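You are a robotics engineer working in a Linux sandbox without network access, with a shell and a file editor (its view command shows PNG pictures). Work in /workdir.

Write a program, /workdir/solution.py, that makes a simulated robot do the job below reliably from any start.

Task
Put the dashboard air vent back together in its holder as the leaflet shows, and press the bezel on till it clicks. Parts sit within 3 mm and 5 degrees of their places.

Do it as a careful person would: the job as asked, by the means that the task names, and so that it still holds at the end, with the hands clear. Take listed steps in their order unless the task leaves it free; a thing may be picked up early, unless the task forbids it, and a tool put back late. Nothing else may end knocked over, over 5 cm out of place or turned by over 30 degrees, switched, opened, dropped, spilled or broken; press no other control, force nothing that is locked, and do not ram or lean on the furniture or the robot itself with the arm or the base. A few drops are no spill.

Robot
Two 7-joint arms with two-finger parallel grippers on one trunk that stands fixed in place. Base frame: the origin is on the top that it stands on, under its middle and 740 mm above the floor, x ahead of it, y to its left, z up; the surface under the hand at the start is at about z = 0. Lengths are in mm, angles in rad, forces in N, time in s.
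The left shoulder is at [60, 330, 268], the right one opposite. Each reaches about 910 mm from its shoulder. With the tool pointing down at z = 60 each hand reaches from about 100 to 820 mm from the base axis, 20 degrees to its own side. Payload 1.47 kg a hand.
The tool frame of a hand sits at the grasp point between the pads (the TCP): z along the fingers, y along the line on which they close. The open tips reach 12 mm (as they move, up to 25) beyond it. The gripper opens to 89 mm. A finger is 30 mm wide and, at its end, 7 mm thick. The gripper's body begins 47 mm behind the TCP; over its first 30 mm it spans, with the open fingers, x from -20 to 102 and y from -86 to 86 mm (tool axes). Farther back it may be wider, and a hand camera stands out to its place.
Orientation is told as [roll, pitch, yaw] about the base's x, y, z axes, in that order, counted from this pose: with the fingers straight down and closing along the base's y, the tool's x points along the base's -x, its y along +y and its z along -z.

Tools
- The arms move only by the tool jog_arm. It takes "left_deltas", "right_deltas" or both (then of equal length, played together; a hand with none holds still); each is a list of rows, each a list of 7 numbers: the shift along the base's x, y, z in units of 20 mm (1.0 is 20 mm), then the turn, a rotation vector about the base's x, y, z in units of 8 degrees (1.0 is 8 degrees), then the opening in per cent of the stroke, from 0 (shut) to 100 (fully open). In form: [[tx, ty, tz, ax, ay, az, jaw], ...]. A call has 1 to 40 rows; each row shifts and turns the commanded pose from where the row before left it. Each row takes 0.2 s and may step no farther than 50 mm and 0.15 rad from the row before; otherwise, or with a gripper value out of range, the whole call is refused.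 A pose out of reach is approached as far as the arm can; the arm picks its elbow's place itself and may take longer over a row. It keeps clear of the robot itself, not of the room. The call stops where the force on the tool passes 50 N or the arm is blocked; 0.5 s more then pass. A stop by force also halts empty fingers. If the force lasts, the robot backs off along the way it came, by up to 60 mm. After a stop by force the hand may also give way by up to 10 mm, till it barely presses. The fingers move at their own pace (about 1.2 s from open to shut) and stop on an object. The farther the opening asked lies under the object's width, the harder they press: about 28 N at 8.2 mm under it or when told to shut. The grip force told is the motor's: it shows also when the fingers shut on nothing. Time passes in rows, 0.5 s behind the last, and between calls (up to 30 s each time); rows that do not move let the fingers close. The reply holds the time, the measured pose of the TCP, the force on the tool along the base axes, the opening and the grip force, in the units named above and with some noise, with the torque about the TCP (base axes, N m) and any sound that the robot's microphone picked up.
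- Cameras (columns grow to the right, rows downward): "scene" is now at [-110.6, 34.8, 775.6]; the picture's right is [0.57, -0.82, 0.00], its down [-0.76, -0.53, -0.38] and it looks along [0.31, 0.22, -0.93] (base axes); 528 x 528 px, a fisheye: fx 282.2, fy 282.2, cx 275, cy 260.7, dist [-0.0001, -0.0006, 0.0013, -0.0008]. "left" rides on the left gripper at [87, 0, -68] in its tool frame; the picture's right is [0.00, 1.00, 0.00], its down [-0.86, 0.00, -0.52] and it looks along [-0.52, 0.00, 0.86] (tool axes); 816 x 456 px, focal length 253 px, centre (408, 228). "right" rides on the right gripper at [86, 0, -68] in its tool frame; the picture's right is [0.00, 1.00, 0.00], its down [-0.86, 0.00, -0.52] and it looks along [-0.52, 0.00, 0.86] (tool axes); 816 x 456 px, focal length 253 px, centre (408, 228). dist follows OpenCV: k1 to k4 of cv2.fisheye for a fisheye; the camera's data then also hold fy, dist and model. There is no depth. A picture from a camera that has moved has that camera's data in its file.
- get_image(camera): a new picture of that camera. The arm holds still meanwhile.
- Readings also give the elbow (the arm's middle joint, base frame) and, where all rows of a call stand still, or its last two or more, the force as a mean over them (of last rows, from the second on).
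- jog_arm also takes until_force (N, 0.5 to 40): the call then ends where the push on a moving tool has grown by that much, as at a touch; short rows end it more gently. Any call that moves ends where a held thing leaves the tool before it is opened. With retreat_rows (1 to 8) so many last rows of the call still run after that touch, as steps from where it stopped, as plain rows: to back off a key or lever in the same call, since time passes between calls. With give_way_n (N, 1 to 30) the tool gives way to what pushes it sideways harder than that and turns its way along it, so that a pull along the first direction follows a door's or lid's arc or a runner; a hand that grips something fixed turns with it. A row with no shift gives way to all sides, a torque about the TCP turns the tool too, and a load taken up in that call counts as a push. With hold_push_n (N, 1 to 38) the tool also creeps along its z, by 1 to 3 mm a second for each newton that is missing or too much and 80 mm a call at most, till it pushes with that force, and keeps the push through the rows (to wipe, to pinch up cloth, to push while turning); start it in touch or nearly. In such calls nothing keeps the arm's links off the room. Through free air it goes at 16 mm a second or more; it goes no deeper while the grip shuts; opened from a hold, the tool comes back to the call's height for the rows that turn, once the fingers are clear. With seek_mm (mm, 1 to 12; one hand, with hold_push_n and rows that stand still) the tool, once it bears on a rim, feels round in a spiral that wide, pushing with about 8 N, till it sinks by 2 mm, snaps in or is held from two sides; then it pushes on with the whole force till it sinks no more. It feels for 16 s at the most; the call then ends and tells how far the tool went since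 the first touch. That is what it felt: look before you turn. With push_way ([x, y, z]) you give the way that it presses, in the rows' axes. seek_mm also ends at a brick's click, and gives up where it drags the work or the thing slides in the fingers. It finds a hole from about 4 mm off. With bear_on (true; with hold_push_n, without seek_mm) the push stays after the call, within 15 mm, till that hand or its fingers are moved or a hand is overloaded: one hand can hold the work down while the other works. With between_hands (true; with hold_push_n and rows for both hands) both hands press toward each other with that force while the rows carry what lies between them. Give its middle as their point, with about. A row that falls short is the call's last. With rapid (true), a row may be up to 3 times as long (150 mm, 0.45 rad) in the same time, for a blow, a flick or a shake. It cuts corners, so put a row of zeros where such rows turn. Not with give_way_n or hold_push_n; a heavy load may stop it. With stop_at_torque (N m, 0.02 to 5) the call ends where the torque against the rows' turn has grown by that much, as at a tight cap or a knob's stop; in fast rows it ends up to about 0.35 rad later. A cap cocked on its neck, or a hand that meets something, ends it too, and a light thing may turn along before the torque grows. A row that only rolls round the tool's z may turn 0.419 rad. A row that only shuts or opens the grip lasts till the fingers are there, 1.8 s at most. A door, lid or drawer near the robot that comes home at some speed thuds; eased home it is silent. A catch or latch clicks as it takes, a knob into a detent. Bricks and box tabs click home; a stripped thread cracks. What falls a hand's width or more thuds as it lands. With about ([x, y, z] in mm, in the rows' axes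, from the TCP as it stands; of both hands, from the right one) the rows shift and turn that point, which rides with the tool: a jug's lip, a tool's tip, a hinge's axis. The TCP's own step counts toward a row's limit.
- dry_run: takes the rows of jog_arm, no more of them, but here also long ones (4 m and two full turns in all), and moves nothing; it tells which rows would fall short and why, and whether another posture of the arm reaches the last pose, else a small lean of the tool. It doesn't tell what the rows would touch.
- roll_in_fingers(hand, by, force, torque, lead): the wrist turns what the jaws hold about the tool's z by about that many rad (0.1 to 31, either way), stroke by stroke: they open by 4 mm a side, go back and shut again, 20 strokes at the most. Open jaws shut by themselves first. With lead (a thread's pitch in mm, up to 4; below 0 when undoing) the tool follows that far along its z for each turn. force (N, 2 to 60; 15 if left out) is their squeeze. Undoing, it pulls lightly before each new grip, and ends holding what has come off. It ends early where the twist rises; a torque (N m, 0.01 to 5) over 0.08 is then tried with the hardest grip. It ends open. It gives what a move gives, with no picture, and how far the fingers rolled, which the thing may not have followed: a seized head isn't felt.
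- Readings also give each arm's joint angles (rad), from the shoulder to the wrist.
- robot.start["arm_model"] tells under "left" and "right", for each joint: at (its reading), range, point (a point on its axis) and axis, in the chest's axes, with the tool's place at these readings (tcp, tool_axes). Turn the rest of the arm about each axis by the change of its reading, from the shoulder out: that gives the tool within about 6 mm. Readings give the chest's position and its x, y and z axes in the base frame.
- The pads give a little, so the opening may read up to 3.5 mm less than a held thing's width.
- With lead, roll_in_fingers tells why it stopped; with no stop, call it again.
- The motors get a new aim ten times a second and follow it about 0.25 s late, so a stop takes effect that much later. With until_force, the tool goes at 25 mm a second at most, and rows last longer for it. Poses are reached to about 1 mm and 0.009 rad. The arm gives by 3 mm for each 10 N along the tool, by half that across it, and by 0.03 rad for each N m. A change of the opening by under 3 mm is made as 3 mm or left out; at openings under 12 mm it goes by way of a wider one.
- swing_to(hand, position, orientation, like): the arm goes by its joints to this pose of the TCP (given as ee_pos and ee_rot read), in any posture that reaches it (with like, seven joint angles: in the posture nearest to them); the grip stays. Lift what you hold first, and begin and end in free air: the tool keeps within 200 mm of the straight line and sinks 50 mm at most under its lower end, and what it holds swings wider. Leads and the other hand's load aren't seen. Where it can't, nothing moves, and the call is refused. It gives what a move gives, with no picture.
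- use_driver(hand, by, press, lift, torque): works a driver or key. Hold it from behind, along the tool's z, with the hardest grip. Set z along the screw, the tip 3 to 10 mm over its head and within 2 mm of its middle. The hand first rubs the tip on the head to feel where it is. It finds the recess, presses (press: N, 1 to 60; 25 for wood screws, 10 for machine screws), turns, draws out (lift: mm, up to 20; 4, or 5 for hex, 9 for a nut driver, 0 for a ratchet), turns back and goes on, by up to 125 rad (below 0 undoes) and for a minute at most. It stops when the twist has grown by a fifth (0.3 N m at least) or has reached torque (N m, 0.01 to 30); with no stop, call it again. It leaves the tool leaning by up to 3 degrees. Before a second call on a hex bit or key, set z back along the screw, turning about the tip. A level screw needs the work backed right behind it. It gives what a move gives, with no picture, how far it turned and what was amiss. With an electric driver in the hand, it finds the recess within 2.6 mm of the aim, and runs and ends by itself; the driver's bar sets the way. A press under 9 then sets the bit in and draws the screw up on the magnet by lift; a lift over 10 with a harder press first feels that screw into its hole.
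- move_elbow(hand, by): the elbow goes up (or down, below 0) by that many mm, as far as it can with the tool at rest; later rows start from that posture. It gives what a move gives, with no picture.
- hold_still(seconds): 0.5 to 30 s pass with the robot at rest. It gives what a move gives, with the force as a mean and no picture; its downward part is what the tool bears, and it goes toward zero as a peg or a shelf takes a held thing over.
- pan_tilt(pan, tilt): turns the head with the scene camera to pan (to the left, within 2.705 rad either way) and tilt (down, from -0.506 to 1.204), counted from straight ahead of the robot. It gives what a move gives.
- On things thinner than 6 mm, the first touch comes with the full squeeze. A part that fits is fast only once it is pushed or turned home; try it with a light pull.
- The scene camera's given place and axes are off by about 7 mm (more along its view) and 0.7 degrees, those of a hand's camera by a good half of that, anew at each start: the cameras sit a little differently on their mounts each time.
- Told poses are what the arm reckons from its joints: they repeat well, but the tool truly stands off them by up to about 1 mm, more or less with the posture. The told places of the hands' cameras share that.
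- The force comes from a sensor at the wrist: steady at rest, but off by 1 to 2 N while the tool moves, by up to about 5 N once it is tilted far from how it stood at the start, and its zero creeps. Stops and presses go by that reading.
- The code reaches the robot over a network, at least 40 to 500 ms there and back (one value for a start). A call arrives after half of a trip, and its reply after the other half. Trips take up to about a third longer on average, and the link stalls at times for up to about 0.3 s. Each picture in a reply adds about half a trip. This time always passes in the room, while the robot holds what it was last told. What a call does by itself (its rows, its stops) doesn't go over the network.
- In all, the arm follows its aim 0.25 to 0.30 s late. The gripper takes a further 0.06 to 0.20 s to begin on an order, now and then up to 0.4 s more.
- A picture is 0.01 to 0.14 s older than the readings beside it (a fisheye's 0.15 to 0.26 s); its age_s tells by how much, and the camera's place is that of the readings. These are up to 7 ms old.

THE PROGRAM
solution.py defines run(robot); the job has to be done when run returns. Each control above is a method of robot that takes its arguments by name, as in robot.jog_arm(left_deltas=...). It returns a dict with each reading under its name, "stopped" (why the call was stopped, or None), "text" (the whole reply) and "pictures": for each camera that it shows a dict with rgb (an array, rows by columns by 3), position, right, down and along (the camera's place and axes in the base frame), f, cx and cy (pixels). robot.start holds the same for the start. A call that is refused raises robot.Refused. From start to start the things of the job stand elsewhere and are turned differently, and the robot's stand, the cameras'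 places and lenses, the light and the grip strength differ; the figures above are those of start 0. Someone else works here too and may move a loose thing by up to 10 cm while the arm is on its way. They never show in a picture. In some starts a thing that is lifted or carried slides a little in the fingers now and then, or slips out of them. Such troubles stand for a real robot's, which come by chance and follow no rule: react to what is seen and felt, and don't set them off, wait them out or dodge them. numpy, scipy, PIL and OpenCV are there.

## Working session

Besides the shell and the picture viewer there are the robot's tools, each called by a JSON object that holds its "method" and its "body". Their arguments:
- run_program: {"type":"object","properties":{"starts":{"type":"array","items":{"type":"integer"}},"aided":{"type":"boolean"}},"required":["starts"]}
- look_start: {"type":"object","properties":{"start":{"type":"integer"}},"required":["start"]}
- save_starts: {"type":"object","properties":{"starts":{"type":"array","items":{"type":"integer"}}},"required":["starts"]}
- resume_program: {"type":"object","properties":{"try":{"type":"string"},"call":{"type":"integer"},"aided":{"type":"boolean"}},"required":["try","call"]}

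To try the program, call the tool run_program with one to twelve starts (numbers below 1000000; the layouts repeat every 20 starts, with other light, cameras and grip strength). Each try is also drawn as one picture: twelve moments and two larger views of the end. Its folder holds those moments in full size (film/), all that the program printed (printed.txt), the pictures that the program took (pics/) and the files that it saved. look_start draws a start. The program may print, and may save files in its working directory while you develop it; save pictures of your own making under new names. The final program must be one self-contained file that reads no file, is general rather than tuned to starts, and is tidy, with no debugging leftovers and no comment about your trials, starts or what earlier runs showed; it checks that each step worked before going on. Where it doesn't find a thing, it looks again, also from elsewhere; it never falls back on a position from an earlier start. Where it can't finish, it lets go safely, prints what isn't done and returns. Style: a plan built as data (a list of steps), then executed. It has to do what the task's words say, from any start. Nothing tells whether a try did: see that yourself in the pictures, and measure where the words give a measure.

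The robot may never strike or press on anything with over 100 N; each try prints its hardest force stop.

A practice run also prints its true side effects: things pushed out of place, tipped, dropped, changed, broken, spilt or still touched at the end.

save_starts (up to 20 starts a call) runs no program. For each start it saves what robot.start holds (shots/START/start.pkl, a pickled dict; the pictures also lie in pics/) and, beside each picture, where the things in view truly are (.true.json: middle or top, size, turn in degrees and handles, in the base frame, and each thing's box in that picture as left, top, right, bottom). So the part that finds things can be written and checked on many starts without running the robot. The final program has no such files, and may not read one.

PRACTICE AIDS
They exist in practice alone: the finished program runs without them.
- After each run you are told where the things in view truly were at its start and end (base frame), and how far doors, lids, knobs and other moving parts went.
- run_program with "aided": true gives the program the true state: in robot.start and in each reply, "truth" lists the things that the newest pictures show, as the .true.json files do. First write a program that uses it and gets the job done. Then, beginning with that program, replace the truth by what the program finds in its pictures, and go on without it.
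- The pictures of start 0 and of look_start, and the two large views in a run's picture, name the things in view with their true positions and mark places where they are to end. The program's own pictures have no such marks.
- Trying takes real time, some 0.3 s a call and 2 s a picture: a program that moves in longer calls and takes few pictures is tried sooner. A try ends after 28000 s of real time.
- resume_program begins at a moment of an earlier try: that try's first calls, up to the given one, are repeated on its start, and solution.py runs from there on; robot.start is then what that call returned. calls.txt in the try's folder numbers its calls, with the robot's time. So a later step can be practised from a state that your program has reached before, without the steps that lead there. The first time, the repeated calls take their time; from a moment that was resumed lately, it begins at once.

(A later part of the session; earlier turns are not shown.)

```bash
cd /workdir; cat src/e_job.py
```

```text
# ---------------------------------------------------------------- the job

HOUSING_LOOKOUTS = [stance(230, 40, 270, 0), stance(280, 180, 270, -PI / 2), stance(280, -130, 270, -PI / 2)]
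PART_LOOKOUTS = {"left": [(0, 230), (0, 370), (50, 110), (20, -40), (10, -200)],       # counted from the housing
                 "right": [(10, -270), (10, -130), (40, -400), (20, 0), (20, 170)]}
OTHER = {"left": "right", "right": "left"}
AHEAD = 120             # the hands stay within so much of the housing, since the leaflet stands behind it
BAY = (-15, 0, 0)       # the middle of the housing's large bay
FEELERS = [(0, 0), (1.2, 0), (-1.2, 0), (0.5, 1.3), (-0.5, -1.3), (2.3, 0), (-2.3, 0),
           (-0.6, 1.3), (0.6, -1.3), (1.7, 0.7), (-1.7, -0.7), (3.3, 0), (-3.3, 0)]
PUSHES = (10, 16, 21, 26, 30, 34, 38)
TRIES = 12


class Job:
    def __init__(self, robot):
        self.robot = robot
        self.arms = {
            "left": Arm(robot, "left", -0.5, stance(170, 580, 200, -PI / 2), [0.5, -0.6, -1.2, 2.3, 2.5, -1.2, -1.9]),
            "right": Arm(robot, "right", -PI, stance(290, -300, 200, -PI / 2), [0.1, -0.9, 0, 2.8, 0, 1.2, -1.45])}
        self.housing = None
        self.fitted = []            # (kind, seat in the housing) of the parts that are in
        self.misses = []            # the poses at which a part was seen but not got,
        self.vain_grasps = []       # and the stances in which the hands failed to get it
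        self.bias = defaultdict(lambda: np.zeros(2))        # by grip: how far beside the aim parts have gone in

    # -------- getting ready

    def unfold_left_arm(self):
        """Brings the left arm into the posture in which it can work close to its own base."""
        arm = self.arms["left"]
        arm.move(stance(167, 715, 220, 0))
        arm.swing(stance(113.5, 523, 170, -PI / 2), [-0.4, -0.45, -0.66, 2.56, 2.81, -0.97, -2.39])
        arm.go_home()

    def make_way_for(self, side):
        self.arms[OTHER[side]].go_home()
        return self.arms[side]

    def find_housing(self):
        arm = self.make_way_for("right")
        for spot in HOUSING_LOOKOUTS:
            arm.travel(spot, WIDE)
            for sighting in detect(arm.look(), HOUSING, (*spot[:2], 0), 260, 2):
                if sighting.support > 0.55:
                    self.housing = pose_of((*sighting.pose[:2, 3], 0), yaw_of(sighting.pose))
                    return
        raise Trouble("the housing is nowhere to be seen")

    def take_turn(self, side):
        """Sends the other hand out of the way; the first time, calibrates this hand's camera on the housing."""
        if self.housing is None:
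            self.find_housing()
        arm = self.make_way_for(side)
        if not arm.calibrated:
            middle, yaw = self.housing[:2, 3], nearest(yaw_of(self.housing), EASY_YAW, PI)
            views = []
            for shift, height, turn in (((20, 70 * np.sign(arm.base[1])), 200, 0), ((0, 0), LOOK, 0),
                                        ((-15, 0), LOOK, PI / 2), ((0, 0), LOOK, PI)):
                spot = lookout(middle + shift, height, yaw - turn)
                if arm.reaches(spot):
                    arm.travel(spot, WIDE)
                    views.append(arm.look(self.screens()[1:]))
            self.housing = calibrate(views, HOUSING.shape, self.housing) if len(views) > 1 else None
            if self.housing is None:
                raise Trouble("the housing is not where it was seen")
            arm.calibrated = True
        return arm

    # -------- looking

    def screens(self):
        """The shapes and poses of the housing and of what is in it."""
        return [(HOUSING.shape, self.housing)] + [(kind.shape, self.housing @ seat) for kind, seat in self.fitted]

    def see_housing(self, views):
        """Measures the housing anew, since it has play in its holder."""
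        self.housing, support = fit(views, HOUSING.shape, self.housing, (3, 3, 0, 0, 0, 0.02))
        if support < 0.42:
            self.housing = None
            raise Trouble("the housing is not where it was seen")

    def in_housing(self, point, margin=5):
        return bool((np.abs(local(self.housing, point)[:2]) < (83 + margin, 27 + margin)).all())

    def is_seated(self, kind, sighting, seat):
        """Whether no point of a part is more than a little off its place."""
        points = kind.shape.points
        seen = local(self.housing @ seat, place_of(sighting.pose, points))
        flips = ([1, 1, 1], [-1, -1, 1])[:1 + kind.reversible]
        return min(norm(seen - points * flip, axis=1).max() for flip in flips) < 4

    def misses_at(self, pose):
        return sum(distance(pose, miss) < 8 for miss in self.misses)

    def is_loose_part(self, views, kind, sighting):
        """Whether a sighting is no look-alike, no known thing, and not one that was reached for twice in vain."""
        points = place_of(sighting.pose, kind.shape.points)
        inside = sum(shape.holders(local(pose, points)) for shape, pose in self.screens())
        return (np.mean(inside > 0) < 0.25 and self.misses_at(sighting.pose) < 2
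                and not any(self.is_seated(kind, sighting, seat) for other, seat in self.fitted if other is kind)
                and (kind not in (VANE, SLAT) or prominence(views, kind.shape, sighting.pose) > 0.18))

    def confirm(self, views, kind, centre, radius, count):
        """A loose part round a centre that the last view shows and that all views bear out, if there is one."""
        for rough in detect(views[-1], kind, centre, radius, count):
            sighting = examine(views, kind, rough, views[-1].camera()[:3, 3] - rough.pose[:3, 3])
            if sighting.support > 0.58 and self.is_loose_part(views, kind, sighting):
                return sighting
        return None

    def look_closer(self, arm, kind, pose, radius):
        views = arm.look_round(pose, [(HOUSING_BULK, self.housing)])
        return self.confirm(views, kind, (*pose[:2, 3], 4), radius, 2)

    def search(self, arm, kind):
        """Looks for a part beside the housing; upright ones come first, which makes room round a fallen one."""
        arm.go_home()
        for shift in PART_LOOKOUTS[arm.side]:
            spot = lookout(self.housing[:2, 3] + shift, 200, -PI / 2)
            if not arm.reaches(spot):
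                continue
            arm.travel(spot, WIDE)
            view = arm.look([(HOUSING_BULK, self.housing)])
            roughs = [rough for rough in detect(view, kind, (spot[0], spot[1] + 30, 4), 170, 5)
                      if rough.support > 0.42 and rough.pose[0, 3] < self.housing[0, 3] + AHEAD
                      and self.is_loose_part([view], kind, rough)]
            roughs.sort(key=lambda rough: (rough.rest is not kind.rests[0], -rough.support))
            for rough in roughs[:4]:
                with suppress(Trouble):
                    sighting = self.look_closer(arm, kind, rough.pose, 18)
                    if sighting:
                        return sighting
        return None

    def inspect(self, arm, kind, seat):
        """Looks for a part in its seat, or else astray in or on the housing."""
        views = arm.look_round(self.housing @ seat, self.screens()[1:])
        if kind is not BEZEL:
            self.see_housing(views)
            for view in views:
                view.screens.append((HOUSING.shape, self.housing))
        sighting = examine(views, kind, Sighting(self.housing @ seat, 0, kind.rests[0]), np.array([0, 0, 1]))
        if sighting.support > (0.45 if self.is_seated(kind, sighting, seat) else 0.58):
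            return sighting
        return (self.confirm(views, kind, place_of(self.housing, (0, 0, RIM)), 90, 2)
                or self.confirm(views, kind, place_of(self.housing, (0, 0, RIM - 23)), 90, 2))

    # -------- handling

    def awkwardness(self, arm, state, part):
        """The strain of a stance; the camera has to clear the housing, and in it the hand leans away from the walls."""
        hand, camera = hand_pose(state), place_of(hand_pose(state), (-70, 0, 47))
        inward = (place_of(self.housing, BAY) - part[:3, 3]) * [1, 1, 0] * self.in_housing(part[:3, 3])
        return (arm.strain(state) - hand[:3, 2] @ inward / max(1, norm(inward) / 10)
                + 4 * (camera[2] < RIM and self.in_housing(camera, 45)))

    def plan_grasp(self, arm, sighting):
        """The easiest stance that has not yet failed to take a part, and the pose that it will have in the hand."""
        def cost(way):
            repeats = sum(norm((way[0] - vain) * [1, 1, 1, 50, 50, 50]) < 25 for vain in self.vain_grasps)
            return self.awkwardness(arm, way[0], part) + 6 * repeats

        grip, (yaw, pitch, roll) = sighting.rest.grip, angles_of(sighting.pose)
        if not grip.follows_roll:
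            roll = angles_of(sighting.rest.pose)[2]
        part = pose_of(sighting.pose[:3, 3], yaw, pitch, roll)
        ways = [(arm.stance_for(part @ pose_of(roll=lean) @ inv(held)), held)
                for held in [pose_of(yaw=flip) @ grip.held for flip in (0, PI)[:1 + grip.either_way]]
                for lean in np.linspace(-grip.lean, grip.lean, 7)]
        for grasp, held in sorted(ways, key=cost):
            if arm.reaches(backed(grasp, 27), backed(grasp, -3)):
                return grasp, held.copy()
        raise Trouble(f"the {arm.side} hand cannot reach the part")

    def slide_blade(self, arm, part, slide):
        """Draws a flat blade over the floor under the shut fingertips; it lags a little behind them."""
        middle = place_of(part, (0, 0, -4)) + (0, 0, 22)
        touch = min((arm.stance_for(pose_of(middle, yaw_of(part) + flip)) for flip in (0, PI)), key=arm.strain)
        arm.travel(backed(touch, 24), 0)
        arm.go(arm.corrected(touch), 4, touch=3)
        arm.go(arm.aim + stance(*(slide + 4 * unit(slide) - (0, 0, 0.5)), 0), 4)

    def make_room(self, arm, kind, sighting):
        """Settles where the fingers are to take a flat blade, sliding it first if they would land on something."""
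        for slides_left in (2, 1, 0):
            part, view = sighting.pose, arm.look([(HOUSING_BULK, self.housing)])
            slide, grip = find_room(view, kind.shape, part, sighting.rest.grip, 8 * self.misses_at(part))
            if not slide.any() or not slides_left:
                return replace(sighting, rest=replace(sighting.rest, grip=grip))
            self.slide_blade(arm, part, slide)
            sighting = self.look_closer(arm, kind, pose_of(slide) @ part, 18 + int(norm(slide)))
            if sighting is None or not sighting.rest.grip.off_floor:
                raise Trouble(f"the {kind.name} does not lie where it was slid")

    def pick(self, arm, kind, sighting):
        """Takes hold of a part, after a last look at it; gives its pose in the hand."""
        grip, part = sighting.rest.grip, sighting.pose
        self.misses.append(part)
        grasp, held = self.plan_grasp(arm, sighting)
        self.vain_grasps.append(grasp)
        arm.travel(backed(grasp, 27), grip.opening)
        seen, support = fit([arm.look(self.screens())], kind.shape, part, level_slack(part, 3, 0.03))
        if support < 0.42:
            raise Trouble(f"the {kind.name} is no longer where it was seen")
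        grasp[:4] += *(seen - part)[:3, 3], nearest(yaw_of(seen) - yaw_of(part), 0)
        arm.go(arm.corrected(backed(grasp, -4 * grip.off_floor)), 4, touch=4)
        if norm((arm.state() - grasp)[:3]) > 5:
            raise Trouble(f"the fingers did not get round the {kind.name}")
        held[0, 3], _, held[2, 3] = local(arm.pose(), seen[:3, 3])
        if grip.off_floor:
            arm.pinch()
        if not -min(3.5, grip.width / 2) < arm.grip(0) - grip.width < 1.5:
            arm.grip(grip.opening)
            raise Trouble(f"the fingers did not close on the {kind.name}")
        arm.load, arm.taken_at = grip.width, grasp
        del self.misses[-1], self.vain_grasps[-1]
        return held

    def over_seat(self, arm, seat, carried, height, shift=(0, 0)):
        """The stance that has a part at a height over its seat, or a shift beside that."""
        return arm.stance_for(self.housing @ seat @ pose_of((*shift, height - seat[2, 3])) @ inv(carried))

    def plan_entry(self, arm, kind, grip, held, seat):
        """The easiest turn, out of its pose in the seat, with which the hand can let go of a part."""
        turns = [pose_of(yaw=flip, roll=swing)
                 for flip in (0, PI)[:1 + kind.reversible] for swing in (grip.swing, -grip.swing)]
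        ways = [(self.over_seat(arm, seat, held @ inv(turn), grip.let_go), turn) for turn in turns]
        for state, turn in sorted(ways, key=lambda way: self.awkwardness(arm, way[0], self.housing @ seat)):
            if arm.reaches(state):
                return turn
        raise Trouble(f"the {arm.side} hand cannot reach the {kind.name}'s seat")

    def see_held(self, arm, kind, grip, held):
        """Measures the housing, and how a part has slid in the fingers but for a turn about its pins."""
        view = arm.look(self.screens()[1:])
        expected = view.hand_pose @ held
        pose, support = fit([view], kind.shape, expected, grip.slide)
        slid = inv(expected) @ pose if support > 0.35 else np.eye(4)
        view.screens.append((kind.shape, expected @ slid))
        self.see_housing([view])
        return held @ pose_of(slid[:3, 3], *angles_of(slid)[:2])

    def insert(self, arm, kind, grip, held, seat):
        """Lowers a held part into its seat, feeling round where it catches, and lets go."""
        def lower(shift):
            for height, step, gain in ((grip.catches + 6, 4, 0.7), (grip.let_go, 2, 0.5)):
                target = self.over_seat(arm, seat, held @ inv(turn), height, self.bias[grip] + shift)
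                if not arm.go(arm.corrected(target, gain), step, touch=3):
                    break
            return place_of(arm.pose(), held[:3, 3])[2]

        turn = self.plan_entry(arm, kind, grip, held, seat)
        arm.rise(arm.aim[2] + 20, 7)
        arm.travel(self.over_seat(arm, seat, held @ inv(turn), 116))
        held = self.see_held(arm, kind, grip, held)
        heights = {}
        for shift in FEELERS:
            heights[shift] = lower(shift)
            if heights[shift] < grip.entered:
                self.bias[grip] += 0.7 * np.array(shift)
                break
            arm.rise(arm.aim[2] + max(8, grip.catches + 8 - heights[shift]), 8)
        else:
            if min(heights.values()) > grip.entered + 5:
                raise Trouble(f"the {kind.name} finds no way into the housing")
            lower(min(heights, key=heights.get))
        arm.release()

    def fit_part(self, kind, side, seat):
        """Puts a part in and looks whether it sits; takes it up again if not, if need be with the other hand."""
        self.misses, self.vain_grasps = [], []
        for attempt in range(TRIES + 1):
            try:
                arm = self.take_turn(side)
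                sighting = self.inspect(arm, kind, seat) if attempt else None
                if sighting and self.is_seated(kind, sighting, seat):
                    self.fitted.append((kind, seat))
                    return
                if attempt == TRIES:
                    break
                sighting = sighting or self.search(arm, kind)
                if sighting is None:
                    side, self.misses = OTHER[side], []
                    raise Trouble(f"the {arm.side} hand sees no {kind.name} that it can take")
                if sighting.rest.grip.off_floor and not self.in_housing(sighting.pose[:3, 3]):
                    sighting = self.make_room(arm, kind, sighting)
                self.insert(arm, kind, sighting.rest.grip, self.pick(arm, kind, sighting), seat)
            except (Trouble, self.robot.Refused) as trouble:
                print(f"Trying again, as {trouble}")
                self.arms[side].put_back()
        raise Trouble(f"the {kind.name} would not go in")

    def press_once(self, arm):
        """Presses with the open fingertips on the bezel's long bars, harder and harder; tells whether it clicked."""
        yaw = nearest(yaw_of(self.housing) - 1.017, EASY_YAW, PI)
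        arm.travel(stance(*self.housing[:2, 3], 112, yaw), WIDE)
        if arm.go(arm.corrected(stance(*self.housing[:2, 3], 98, yaw)), 2, touch=3):
            raise Trouble("the fingers found no bezel to press")
        slip = np.zeros(2)
        for force in PUSHES:
            arm.jog([[*(slip / 40).tolist(), 0, 0, 0, 0, 100]] * 2 + [[0, 0, 0, 0, 0, 0, 100]] * 5, hold_push_n=force)
            arm.aim, slip = arm.state(), 0.3 * arm.read("wrist_force")[:2]
            if "heard: snap" in arm.reply["text"] or arm.reply["stopped"]:
                break
        else:
            arm.go(at_height(arm.aim, arm.aim[2] - 14), 1)
        return "heard: snap" in arm.reply["text"]

    def press_bezel(self):
        for _ in range(3):
            arm = self.take_turn("right")
            clicked = self.press_once(arm)
            arm.rise(LOOK, 8)
            if clicked:
                return
        raise Trouble("the bezel did not click")

    def clear_hands(self):
        for arm in self.arms.values():
            arm.put_back()
            arm.go_home()


# ---------------------------------------------------------------- the plan

@dataclass
class Step:
    title: str
    action: object
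    arguments: tuple = ()


PLAN = [
    Step("unfold the left arm", Job.unfold_left_arm),
    Step("find the housing in its holder", Job.find_housing),
    *[Step(f"lay in vane {n}", Job.fit_part, (VANE, "right", pose_of((-15, y, 50))))
      for n, y in enumerate((11, -11), 1)],
    *[Step(f"lay in slat {n}", Job.fit_part, (SLAT, "left", pose_of((SLAT_NOTCHES[k], 0, 74), PI / 2)))
      for n, k in enumerate((0, 5, 1, 4, 2, 3), 1)],
    Step("lay in the thumb wheel", Job.fit_part, (WHEEL, "right", pose_of((66, 0, 74)))),
    Step("lay the bezel on, its small window over the wheel", Job.fit_part, (BEZEL, "right", pose_of((0, 0, 85)))),
    Step("press the bezel on till it clicks", Job.press_bezel),
    Step("take the hands clear", Job.clear_hands),
]


def run(robot):
    job = Job(robot)
    for number, step in enumerate(PLAN):
        try:
            step.action(job, *step.arguments)
        except (Trouble, robot.Refused) as trouble:
            print(f"Stopped, as {trouble}. Not done: " + "; ".join(left.title for left in PLAN[number:]))
            with suppress(Trouble, robot.Refused):
                job.clear_hands()
            return
        print(f"Done: {step.title}")
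```

```bash
cd /workdir; cat src/a_geometry.py; cat src/d_arm.py
```

```text
"""Puts a dashboard air vent together: two vanes, six slats, the thumb wheel and the bezel.

Lengths are in mm, angles in rad, forces in N. A pose is a 4 x 4 matrix in the base frame.
A part's x runs along its pins (the bezel's along its length) and its z points up once it is in place.
A hand's frame has its origin at the TCP, z up the fingers, y the way they close, and the camera toward -x.
"""
import math
from collections import defaultdict
from contextlib import suppress
from dataclasses import dataclass, replace

import cv2
import numpy as np
from numpy.linalg import inv, norm
from scipy.optimize import least_squares
from scipy.spatial.transform import Rotation
from scipy.stats import qmc

PI = math.pi


# ---------------------------------------------------------------- poses and shapes

def pose_of(position=(0, 0, 0), yaw=0.0, pitch=0.0, roll=0.0):
    pose = np.eye(4)
    pose[:3, :3] = Rotation.from_euler("xyz", [roll, pitch, yaw]).as_matrix()
    pose[:3, 3] = position
    return pose


def nudge(step):
    """The pose made of a shift step[:3] and a rotation vector step[3:]."""
    pose = pose_of(step[:3])
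    pose[:3, :3] = Rotation.from_rotvec(step[3:]).as_matrix()
    return pose


def place_of(pose, points=(0, 0, 0)):
    return np.asarray(points, float) @ pose[:3, :3].T + pose[:3, 3]


def local(pose, points):
    return (np.asarray(points, float) - pose[:3, 3]) @ pose[:3, :3]


def yaw_of(pose):
    return math.atan2(pose[1, 0], pose[0, 0])


def angles_of(pose):
    """Yaw, pitch and roll."""
    return Rotation.from_matrix(pose[:3, :3]).as_euler("xyz")[::-1]


def turned(pose, yaw):
    """The pose after a turn about the vertical through its origin."""
    return pose_of(pose[:3, 3], yaw) @ pose_of(-pose[:3, 3]) @ pose


def distance(pose, other):
    return float(norm(pose[:2, 3] - other[:2, 3]))


def nearest(angle, reference, period=2 * PI):
    return angle + period * round((reference - angle) / period)


def unit(vectors):
    return vectors / (norm(vectors, axis=-1, keepdims=True) + 1e-12)


def prism(outline, axis, low, high):
    """The two rings of corners of a convex outline that is drawn out along an axis."""
    return np.array([np.insert(np.array(outline, float), axis, end, axis=1) for end in (low, high)])


def box(x0, x1, y0, y1, z0, z1):
    return prism([(x0, y0), (x1, y0), (x1, y1), (x0, y1)], 2, z0, z1)


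def rod(x0, x1, radius, sides=12):
    turn = np.linspace(0, 2 * PI, sides, endpoint=False)
    return prism(radius * np.c_[np.cos(turn), np.sin(turn)], 0, x0, x1)


class Shape:
    """A union of convex prisms, with points sampled along its edges."""

    def __init__(self, prisms, spacing=2.0):
        self.prisms, self.solids, samples = prisms, [], []
        for low, high in prisms:
            count, middle = len(low), (low.mean(0) + high.mean(0)) / 2
            axis = unit(high[0] - low[0])
            sides = unit(np.cross(np.roll(low, -1, 0) - low, axis))
            sides *= np.sign(sides[0] @ (low[0] - middle))
            normals = np.vstack([sides, -axis, axis])
            self.solids.append((normals, (normals * np.vstack([low, low[0], high[0]])).sum(1)))
            for i in range(count):
                j = (i + 1) % count
                for a, b, faces in ((low[i], low[j], (sides[i], -axis)), (high[i], high[j], (sides[i], axis)),
                                    (low[j], high[j], (sides[i], sides[j]))):
                    pieces = math.ceil(norm(b - a) / spacing)
                    samples += [(a + (b - a) * (k + 0.5) / pieces, unit(b - a), *faces) for k in range(pieces)]
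        samples = np.array(samples)
        outermost = self.holders(samples[:, 0]) == 1
        self.points, self.tangents, self.face_a, self.face_b = samples[outermost].transpose(1, 0, 2)

    def holders(self, points):
        """For each point in the shape's frame, how many of the prisms it lies in or on."""
        return sum((points @ normals.T < offsets + 0.05).all(1) for normals, offsets in self.solids)

    def hides(self, points, eye):
        """Which of the points lie behind this shape, all in its own frame."""
        hidden = np.zeros(len(points), bool)
        for normals, offsets in self.solids:
            outside = points @ normals.T - offsets + 0.2
            closing = (points - eye) @ normals.T + 1e-9
            enter = np.where(closing > 0, outside / closing, 0).max(1)
            leave = np.where(closing < 0, outside / closing, 1).min(1)
            hidden |= np.maximum(enter, 0) < np.minimum(leave, 1)
        return hidden

    def edges_seen(self, eye):
        """Points and tangents of the creases and outlines that face an eye in the shape's frame."""
        front_a, front_b = (((eye - self.points) * face).sum(1) > 0 for face in (self.face_a, self.face_b))
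        crease = (self.face_a * self.face_b).sum(1) < 0.5
        seen = (front_a != front_b) | (front_a & crease)
        seen[seen] = ~self.hides(self.points[seen], eye)
        return self.points[seen], self.tangents[seen]


# ---------------------------------------------------------------- the vent

RIM = 82.0                                  # height of the housing's walls
SLAT_NOTCHES = [37.5 - 21 * k for k in range(6)]


def notched_wall(axis, low, high, half_length, notches):
    """A wall between low and high along an axis, with chamfered notches (place, height of floor)."""
    prisms, start, start_chamfer = [], -half_length, 0.0
    for place, floor in sorted(notches) + [(half_length + 2.6, None)]:
        end, chamfer = place - 2.6, 1.5 if floor else 0.0
        tooth = [(start, 20), (end, 20), (end, RIM - 1.5), (end - chamfer, RIM),
                 (start + start_chamfer, RIM), (start, RIM - 1.5)]
        prisms.append(prism(tooth, axis, low, high))
        if floor:
            prisms.append(prism([(end, 20), (end + 5.2, 20), (end + 5.2, floor), (end, floor)], axis, low, high))
        start, start_chamfer = end + 5.2, chamfer
    return prisms


def housing_shape():
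    slats, vanes, wheel = [(x, 72) for x in SLAT_NOTCHES], [(-11, 48), (11, 48)], [(0, 72)]
    return Shape(notched_wall(1, 23, 27, 83, slats) + notched_wall(1, -27, -23, 83, slats)
                 + notched_wall(0, -83, -78, 23, vanes) + notched_wall(0, 48, 54, 23, vanes + wheel)
                 + notched_wall(0, 78, 83, 23, wheel), 2.5)


def blade_shape(half_length, pin_end):
    aerofoil = [(-1.0, -15), (1.0, -15), (1.7, 1), (1.25, 7), (-1.25, 7), (-1.7, 1)]
    return Shape([prism(aerofoil, 0, -half_length, half_length),
                  rod(half_length, pin_end, 2.2), rod(-pin_end, -half_length, 2.2)], 1.0)


def wheel_shape():
    return Shape([rod(-6, 6, 18.1, sides=24), rod(-11.2, 11.2, 4), rod(-15, 15, 2)], 1.5)


def bezel_shape():
    def bar(axis, half_length, a, b):
        return prism([(a, 0), (b, 0), (b, 6), (b - 1, 7), (a + 1, 7), (a, 6)], axis, -half_length, half_length)

    bars = [bar(0, 85.3, 21, 30), bar(0, 85.3, -30, -21), bar(1, 21, -86, -74), bar(1, 21, 74, 86), bar(1, 21, 46, 58)]
    skirt = [box(-86, 86, 28, 30, -6.5, 0), box(-86, 86, -30, -28, -6.5, 0),
             box(-86, -84, -28, 28, -6.5, 0), box(84, 86, -28, 28, -6.5, 0)]
    return Shape(bars + skirt, 2.5)


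def finger_length(opening):
    """How far the fingertips reach beyond the TCP."""
    return float(np.interp(opening, [0, 25, 60, 89], [23.5, 23.0, 19.0, 12.0]))


def finger_shape(opening):
    gap, tip = opening / 2 - 2, -finger_length(opening) - 1
    outline = [(gap, tip), (gap + 10, tip), (gap + 22, tip + 45), (gap + 24, 47), (gap, 47)]
    return Shape([prism([(side * y, z) for y, z in outline], 0, -13, 13) for side in (-1, 1)], 50)


def pale(rgb):
    return np.log(rgb.min(-1) + 20)


def dark(rgb):
    return -np.log(rgb.max(-1) + 20)


def red(rgb):
    return np.log(rgb[..., 0] + 20) - np.log(rgb[..., 1:].max(-1) + 20)


@dataclass(eq=False)
class Grip:
    """A way to hold a part and to put it in."""
    held: np.ndarray            # the part's pose in the hand
    width: float                # between the fingers
    opening: float              # of the fingers on their way round it
    slide: tuple                # how far it may sit off that pose in the fingers
    catches: float              # the height of its origin at which it may first catch on the housing,
    entered: float              # at which it is past all that it can catch on,
    let_go: float               # and below which it is not taken
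    swing: float = 0.0          # how far it is turned about its pins on its way in; let go, it swings upright
    lean: float = 0.1           # how far the hand may lean about the part's x to get at it
    either_way: bool = True     # whether the hand may as well come from the opposite side
    follows_roll: bool = False  # whether the hand has to follow a tilt about the part's x
    off_floor: bool = False     # whether the fingertips have to close along the floor to get hold of it,
    leeway: int = 0             # and how far to either side they may then go to find room


@dataclass(eq=False)
class Rest:
    """A way in which a thing lies about, and how to pick it out in a picture."""
    pose: np.ndarray            # on a level floor
    face: float                 # height of the face that the probes lie on
    probes: list                # pairs of lists of patches (x, y, half length, half width): in its paint, and not
    yaws: int                   # how many directions are tried in half a turn
    twins: tuple                # turns that look the same to the probes
    slack: tuple                # how far off a pose from the probes may be
    grip: Grip = None


@dataclass(eq=False)
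class Kind:
    """A kind of thing; its first rest is the upright one."""
    name: str
    shape: Shape
    paint: object
    rests: list
    reversible: bool = True     # whether it is the same after half a turn about its z
    sway: tuple = ()            # how far it may tilt about its axes when it leans on something


def blade_kind(name, half_length, slide, let_go, flat_grip):
    third, yaws = half_length / 3 - 1, round(1.3 * half_length + 10)
    middles, ends = (-2 * third, 0, 2 * third), (-half_length - 11, half_length + 11)
    on_edge = [([(x, 0, third, 0.5)], [(x, -4, third, 1), (x, 4, third, 1)]) for x in middles]
    on_edge += [([(x, 0, third, 0.5)], [(end, y, 3, 1)]) for x, end in zip(middles[::2], ends) for y in (-3, 0, 3)]
    on_face = [([(x, y, third, 3)], [(x, 3 * y, third, 2)]) for x in middles for y in (-5, 5)]
    on_face += [([(0, 0, 3 * third, 8)], [(x, 0, 3, 8)]) for x in ends]
    by_faces = Grip(pose_of((0, 0, -21.5)), 3.1, 13, slide, 97, 83, let_go, swing=0.26, lean=0.26)
    rests = [Rest(pose_of((0, 0, 15)), 22, on_edge, yaws, (0,), (7, 3, 0, 0, 0, 0.06), by_faces),
             Rest(pose_of((0, -4, 2), roll=PI / 2), 3, on_face, yaws // 2, (0, PI), (7, 0, 5, 0, 0.15, 0), flat_grip)]
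    return Kind(name, blade_shape(half_length, half_length + 3.9), pale, rests, sway=(0.55, 8 / half_length, 0.1))


def vane_kind():
    by_edges = Grip(pose_of((0, -4, -23), roll=PI / 2), 22, 28, (2, 0, 1.5, 0, 0.012, 0), 90, 85, 79,
                    swing=1.13, follows_roll=True, off_floor=True, leeway=24)
    return blade_kind("vane", 62, (2, 1.5, 0, 0, 0, 0.012), 75, by_edges)


def slat_kind():
    by_pins = Grip(pose_of((0, 0, -19), yaw=-PI / 2, roll=PI / 2), 52.2, 60, (1.5, 0, 2, 0.15, 0, 0), 85, 87, 81,
                   swing=PI / 2, lean=0.05, off_floor=True, leeway=10)
    return blade_kind("slat", 22.2, (0, 1.5, 0, 0, 0, 0), 78, by_pins)


def wheel_kind():
    probes = [([(0, 0, 12, 12)], [(x, y, 6, 6)]) for x, y in ((36, 0), (-36, 0), (0, 36), (0, -36))]
    by_faces = Grip(pose_of((0, 0, -31), yaw=PI / 2), 12, 22, (1.5, 0, 9, 0, 0, 0), 86, 80, 72, lean=0.45)
    by_rim = Grip(pose_of((0, 0, -18), pitch=0.53), 36, 43, (3, 1.5, 3, 0, 0.1, 0), 96, 98, 85,
                  lean=0.9, either_way=False)
    rests = [Rest(pose_of((0, 0, 18)), 18, probes, 1, np.arange(6) * PI / 6, (7, 7, 0, 0, 0, 0.3), by_faces),
             Rest(pose_of((0, 0, 14), pitch=1.06), 14, probes, 1, np.arange(8) * PI / 4, (4, 7, 7, 0, 0, 0.3), by_rim)]
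    return Kind("thumb wheel", wheel_shape(), red, rests, sway=(0, 0.3, 0.3))


def bezel_kind():
    probes = [([(0, y, 80, 3)], [(0, 0, 40, 6), (0, 1.8 * y, 80, 3)]) for y in (-25, 25)]
    probes += [([(x, 0, 4, 25)], [(0, 0, 40, 6), (1.3 * x, 0, 4, 25)]) for x in (-80, 80)]
    by_sides = Grip(pose_of((0, 0, -17.5)), 60, 67, (3, 1.5, 9, 0.01, 0.06, 0.012), 95, 89.5, 81.5, follows_roll=True)
    rest = Rest(pose_of((0, 0, 7)), 14, probes, 45, (0, PI), (8, 6, 0, 0, 0, 0.05), by_sides)
    return Kind("bezel", bezel_shape(), dark, [rest], reversible=False, sway=(0.2, 0.2, 0.05))


def housing_kind():
    around = [(0, -45, 83, 15), (0, 45, 83, 15), (-100, 0, 15, 27), (100, 0, 15, 27)]
    rest = Rest(pose_of(), RIM, [([(0, 0, 83, 27)], around)], 36, (0, PI), (22, 22, 6, 0, 0, 0.1))
    return Kind("housing", housing_shape(), dark, [rest], reversible=False)


HOUSING, VANE, SLAT, WHEEL, BEZEL = housing_kind(), vane_kind(), slat_kind(), wheel_kind(), bezel_kind()
HOUSING_BULK = Shape([box(-83, 83, -27, 27, 0, RIM)], 50)


# ---------------------------------------------------------------- moving

WIDE = 88.7             # the fingers' full opening
CARRY = 148.0           # at this height of the TCP a held part clears everything
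LOOK = 135.0            # and at this one the empty fingers do
EASY_YAW = -2.2         # round this yaw the hand cameras point away from the trunk and the arms' bases
BASES = {"left": np.array([60.0, 330.0]), "right": np.array([60.0, -330.0])}


class Trouble(Exception):
    """Something did not go as it should."""


def stance(x, y, z, yaw, pitch=0.0, roll=0.0):
    """Where a hand is to be; the yaw counts whole turns of the wrist."""
    return np.array([x, y, z, yaw, pitch, roll], float)


def hand_pose(state):
    return pose_of(state[:3], *state[3:])


def backed(state, length):
    """The stance that far back along the fingers."""
    return np.r_[place_of(hand_pose(state), (0, 0, length)), state[3:]]


def at_height(state, height):
    return np.r_[state[:2], height, state[3:]]


def lookout(spot, height, yaw):
    """A stance for looking, moved out to where the hand can turn beside the arms' bases."""
    for base in BASES.values():
        spot = base + (spot - base) * max(1, 185 / norm(spot - base))
    return stance(*spot, height, yaw)


class Arm:
    def __init__(self, robot, side, wrist, home, posture):
        self.robot, self.side, self.base = robot, side, BASES[side]
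        self.wrist = wrist          # the middle of the hand's yaws, counted from the way the arm points
        self.home = home            # the stance in which it is out of the other arm's way
        self.posture = posture      # and its joint angles there
        self.reply, self.opening = robot.start, WIDE
        self.mount, self.calibrated = np.zeros(6), False
        self.load = None            # the width of what the fingers are to be holding
        self.taken_at = None        # the stance in which they took it
        self.aim = self.state(0.0)

    def read(self, name):
        return np.array(self.reply[f"{self.side}_{name}"], float)

    def state(self, yaw_near=None):
        roll, pitch, yaw = self.read("ee_rot")
        return stance(*self.read("ee_pos"), nearest(yaw, self.aim[3] if yaw_near is None else yaw_near), pitch, roll)

    def pose(self):
        return hand_pose(self.state())

    def middle_yaw(self, position):
        x, y = position[:2] - self.base
        return math.atan2(y, x) + self.wrist

    def stance_for(self, pose):
        yaw, pitch, roll = angles_of(pose)
        return stance(*pose[:3, 3], nearest(yaw, self.middle_yaw(pose[:3, 3])), pitch, roll)

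    def strain(self, state):
        """How awkward a stance is, for its yaw, for being near the wrist's stops and for leaning."""
        near_stop = max(0.0, abs(state[3] - self.middle_yaw(state)) - 2.9)
        return abs(state[3] - EASY_YAW) + 20 * near_stop + 20 * (1 - hand_pose(state)[2, 2])

    def rows(self, start, end, step):
        """Rows from one stance to another, on an arc that keeps its distance from the arm's own base."""
        def polar(state):
            x, y = state[:2] - self.base
            return np.r_[math.hypot(x, y), math.atan2(y, x), state[2:]]

        a, b = polar(start), polar(end)
        length = norm((b - a)[:3] * [1, max(a[0], b[0]), 1])
        way = np.linspace(a, b, 1 + math.ceil(max(length / step, norm((b - a)[3:]) / 0.135, 1)))
        way[:, :2] = self.base + way[:, :1] * np.c_[np.cos(way[:, 1]), np.sin(way[:, 1])]
        turns = Rotation.from_euler("xyz", way[:, :2:-1])
        spins = np.degrees((turns[1:] * turns[:-1].inv()).as_rotvec()) / 8
        return np.c_[np.diff(way[:, :3], axis=0) / 20, spins, np.full(len(spins), self.jaw())].tolist()

    def jaw(self):
        return min(100.0, 100 * self.opening / WIDE)

    def jog(self, rows, **options):
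        self.reply = self.robot.jog_arm(**{f"{self.side}_deltas": rows}, **options)

    def above(self, state):
        """The stance over another one at which the hand and its load clear everything."""
        return at_height(state, max(state[2], CARRY if self.load else LOOK))

    def reaches(self, target, *onward):
        """Whether the arm could travel to a stance, and go on from there through others."""
        way = [self.aim, self.above(self.aim), self.above(target), target, *onward]
        rows = [row for start, end in zip(way, way[1:]) for row in self.rows(start, end, 60)]
        return len(rows) > 40 or "every row" in self.robot.dry_run(**{f"{self.side}_deltas": rows})["text"]

    def go(self, target, step=40.0, touch=None):
        """Moves toward a stance, with touch only until something pushes back; tells whether the way was free."""
        rows, halfway = self.rows(self.aim, target, step), (self.aim[3] + target[3]) / 2
        for first in range(0, len(rows), 40):
            self.jog(rows[first:first + 40], **({"until_force": touch} if touch else {}))
            if self.reply["stopped"]:
                break
        now, stopped, text = self.state(halfway), self.reply["stopped"], self.reply["text"]
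        arrived = not stopped and "out of reach" not in text and norm((now - target)[:3]) < 3.5
        self.aim = target.copy() if arrived else now
        dropped = "held thing left the tool" in text
        if self.load and (dropped or abs(self.read("width") - self.load) > 1 + 0.2 * self.load):
            self.load = None
            raise Trouble("the part slipped out of the fingers")
        return dropped or not stopped

    def move(self, target, step=40.0, touch=None, within=4.0):
        """Moves through free air to a stance, or to within so many mm of it."""
        for _ in range(2):
            if not self.go(target, step, touch):
                raise Trouble(f"the {self.side} hand met something on its way")
            if norm((self.aim - target) * [1, 1, 1, 50, 50, 50]) <= within:
                return
        raise Trouble(f"the {self.side} hand cannot get to {np.round(target[:3])}")

    def rise(self, height, step=20.0):
        if self.aim[2] < height - 1:
            self.move(at_height(self.aim, height), step, within=8)

    def travel(self, target, opening=None):
        """Goes up, across and, feeling its way, down to a stance; the fingers take a new opening on the way."""
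        self.rise(self.above(self.aim)[2])
        self.opening = self.opening if opening is None else opening
        self.move(self.above(target), within=40)
        if self.above(target)[2] > target[2] + 1:
            self.move(target, 5, touch=6)

    def swing(self, target, posture):
        """Goes by the joints to an upright stance, in the posture nearest to a given one."""
        self.reply = self.robot.swing_to(hand=self.side, position=target[:3].tolist(),
                                         orientation=[0, 0, float(target[3])], like=posture)
        self.aim = self.state(target[3])

    def go_home(self):
        """Goes out of the way, and takes back the drift of the elbow."""
        if norm((self.aim - self.home)[:4]) > 3:
            self.travel(self.home, WIDE)
        if np.abs(self.read("joint angles") - self.posture).max() > 0.3:
            with suppress(self.robot.Refused):
                self.swing(self.home, self.posture)

    def corrected(self, target, gain=0.7):
        """A stance shifted against the error with which the arm now follows its aim."""
        return target + gain * (self.aim - self.state()) * [1, 1, 1, 1, 0, 0]

    def grip(self, opening):
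        self.opening = opening
        self.jog([[0, 0, 0, 0, 0, 0, self.jaw()]])
        return float(self.read("width"))

    def pinch(self):
        """Bears on the floor that the fingertips touch and draws them slowly together along it."""
        self.go(backed(self.aim, -3), 2)
        self.jog([[0, 0, 0, 0, 0, 0, 100 * (self.opening - closed) / WIDE] for closed in range(1, 17)])

    def release(self):
        """Opens the fingers just enough and draws them back."""
        width, self.load = self.load, None
        self.grip(4.4 + 1.08 * width)
        self.move(backed(self.aim, 14), 6, within=12)

    def put_back(self):
        """Sets whatever the fingers still hold down where it was taken, or else on what is below."""
        if self.load:
            with suppress(Trouble):
                self.travel(at_height(self.taken_at, self.taken_at[2] + 20))
        if self.load:
            with suppress(Trouble):
                self.go(at_height(self.aim, 20), 4, touch=3)
                self.release()

    def look(self, screens=()):
        picture = self.robot.get_image(camera=self.side)["pictures"][self.side]
        view = View(picture, self.mount, self.pose(), float(self.read("width")))
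        view.screens += screens
        return view

    def look_round(self, pose, screens):
        """Two pictures of a thing, first from its side and then along it."""
        def easiest(yaws, ahead):
            spots = [lookout(pose[:2, 3] + ahead * np.array([math.cos(yaw), math.sin(yaw)]), LOOK, yaw) for yaw in yaws]
            return min((self.stance_for(hand_pose(spot)) for spot in spots), key=self.strain)

        along = easiest([yaw_of(pose), yaw_of(pose) + PI], 0)
        views = []
        for state in (easiest([along[3] - 1.3, along[3] + 1.3], 20), along):
            self.travel(state, WIDE)
            views.append(self.look(screens))
        return views
```

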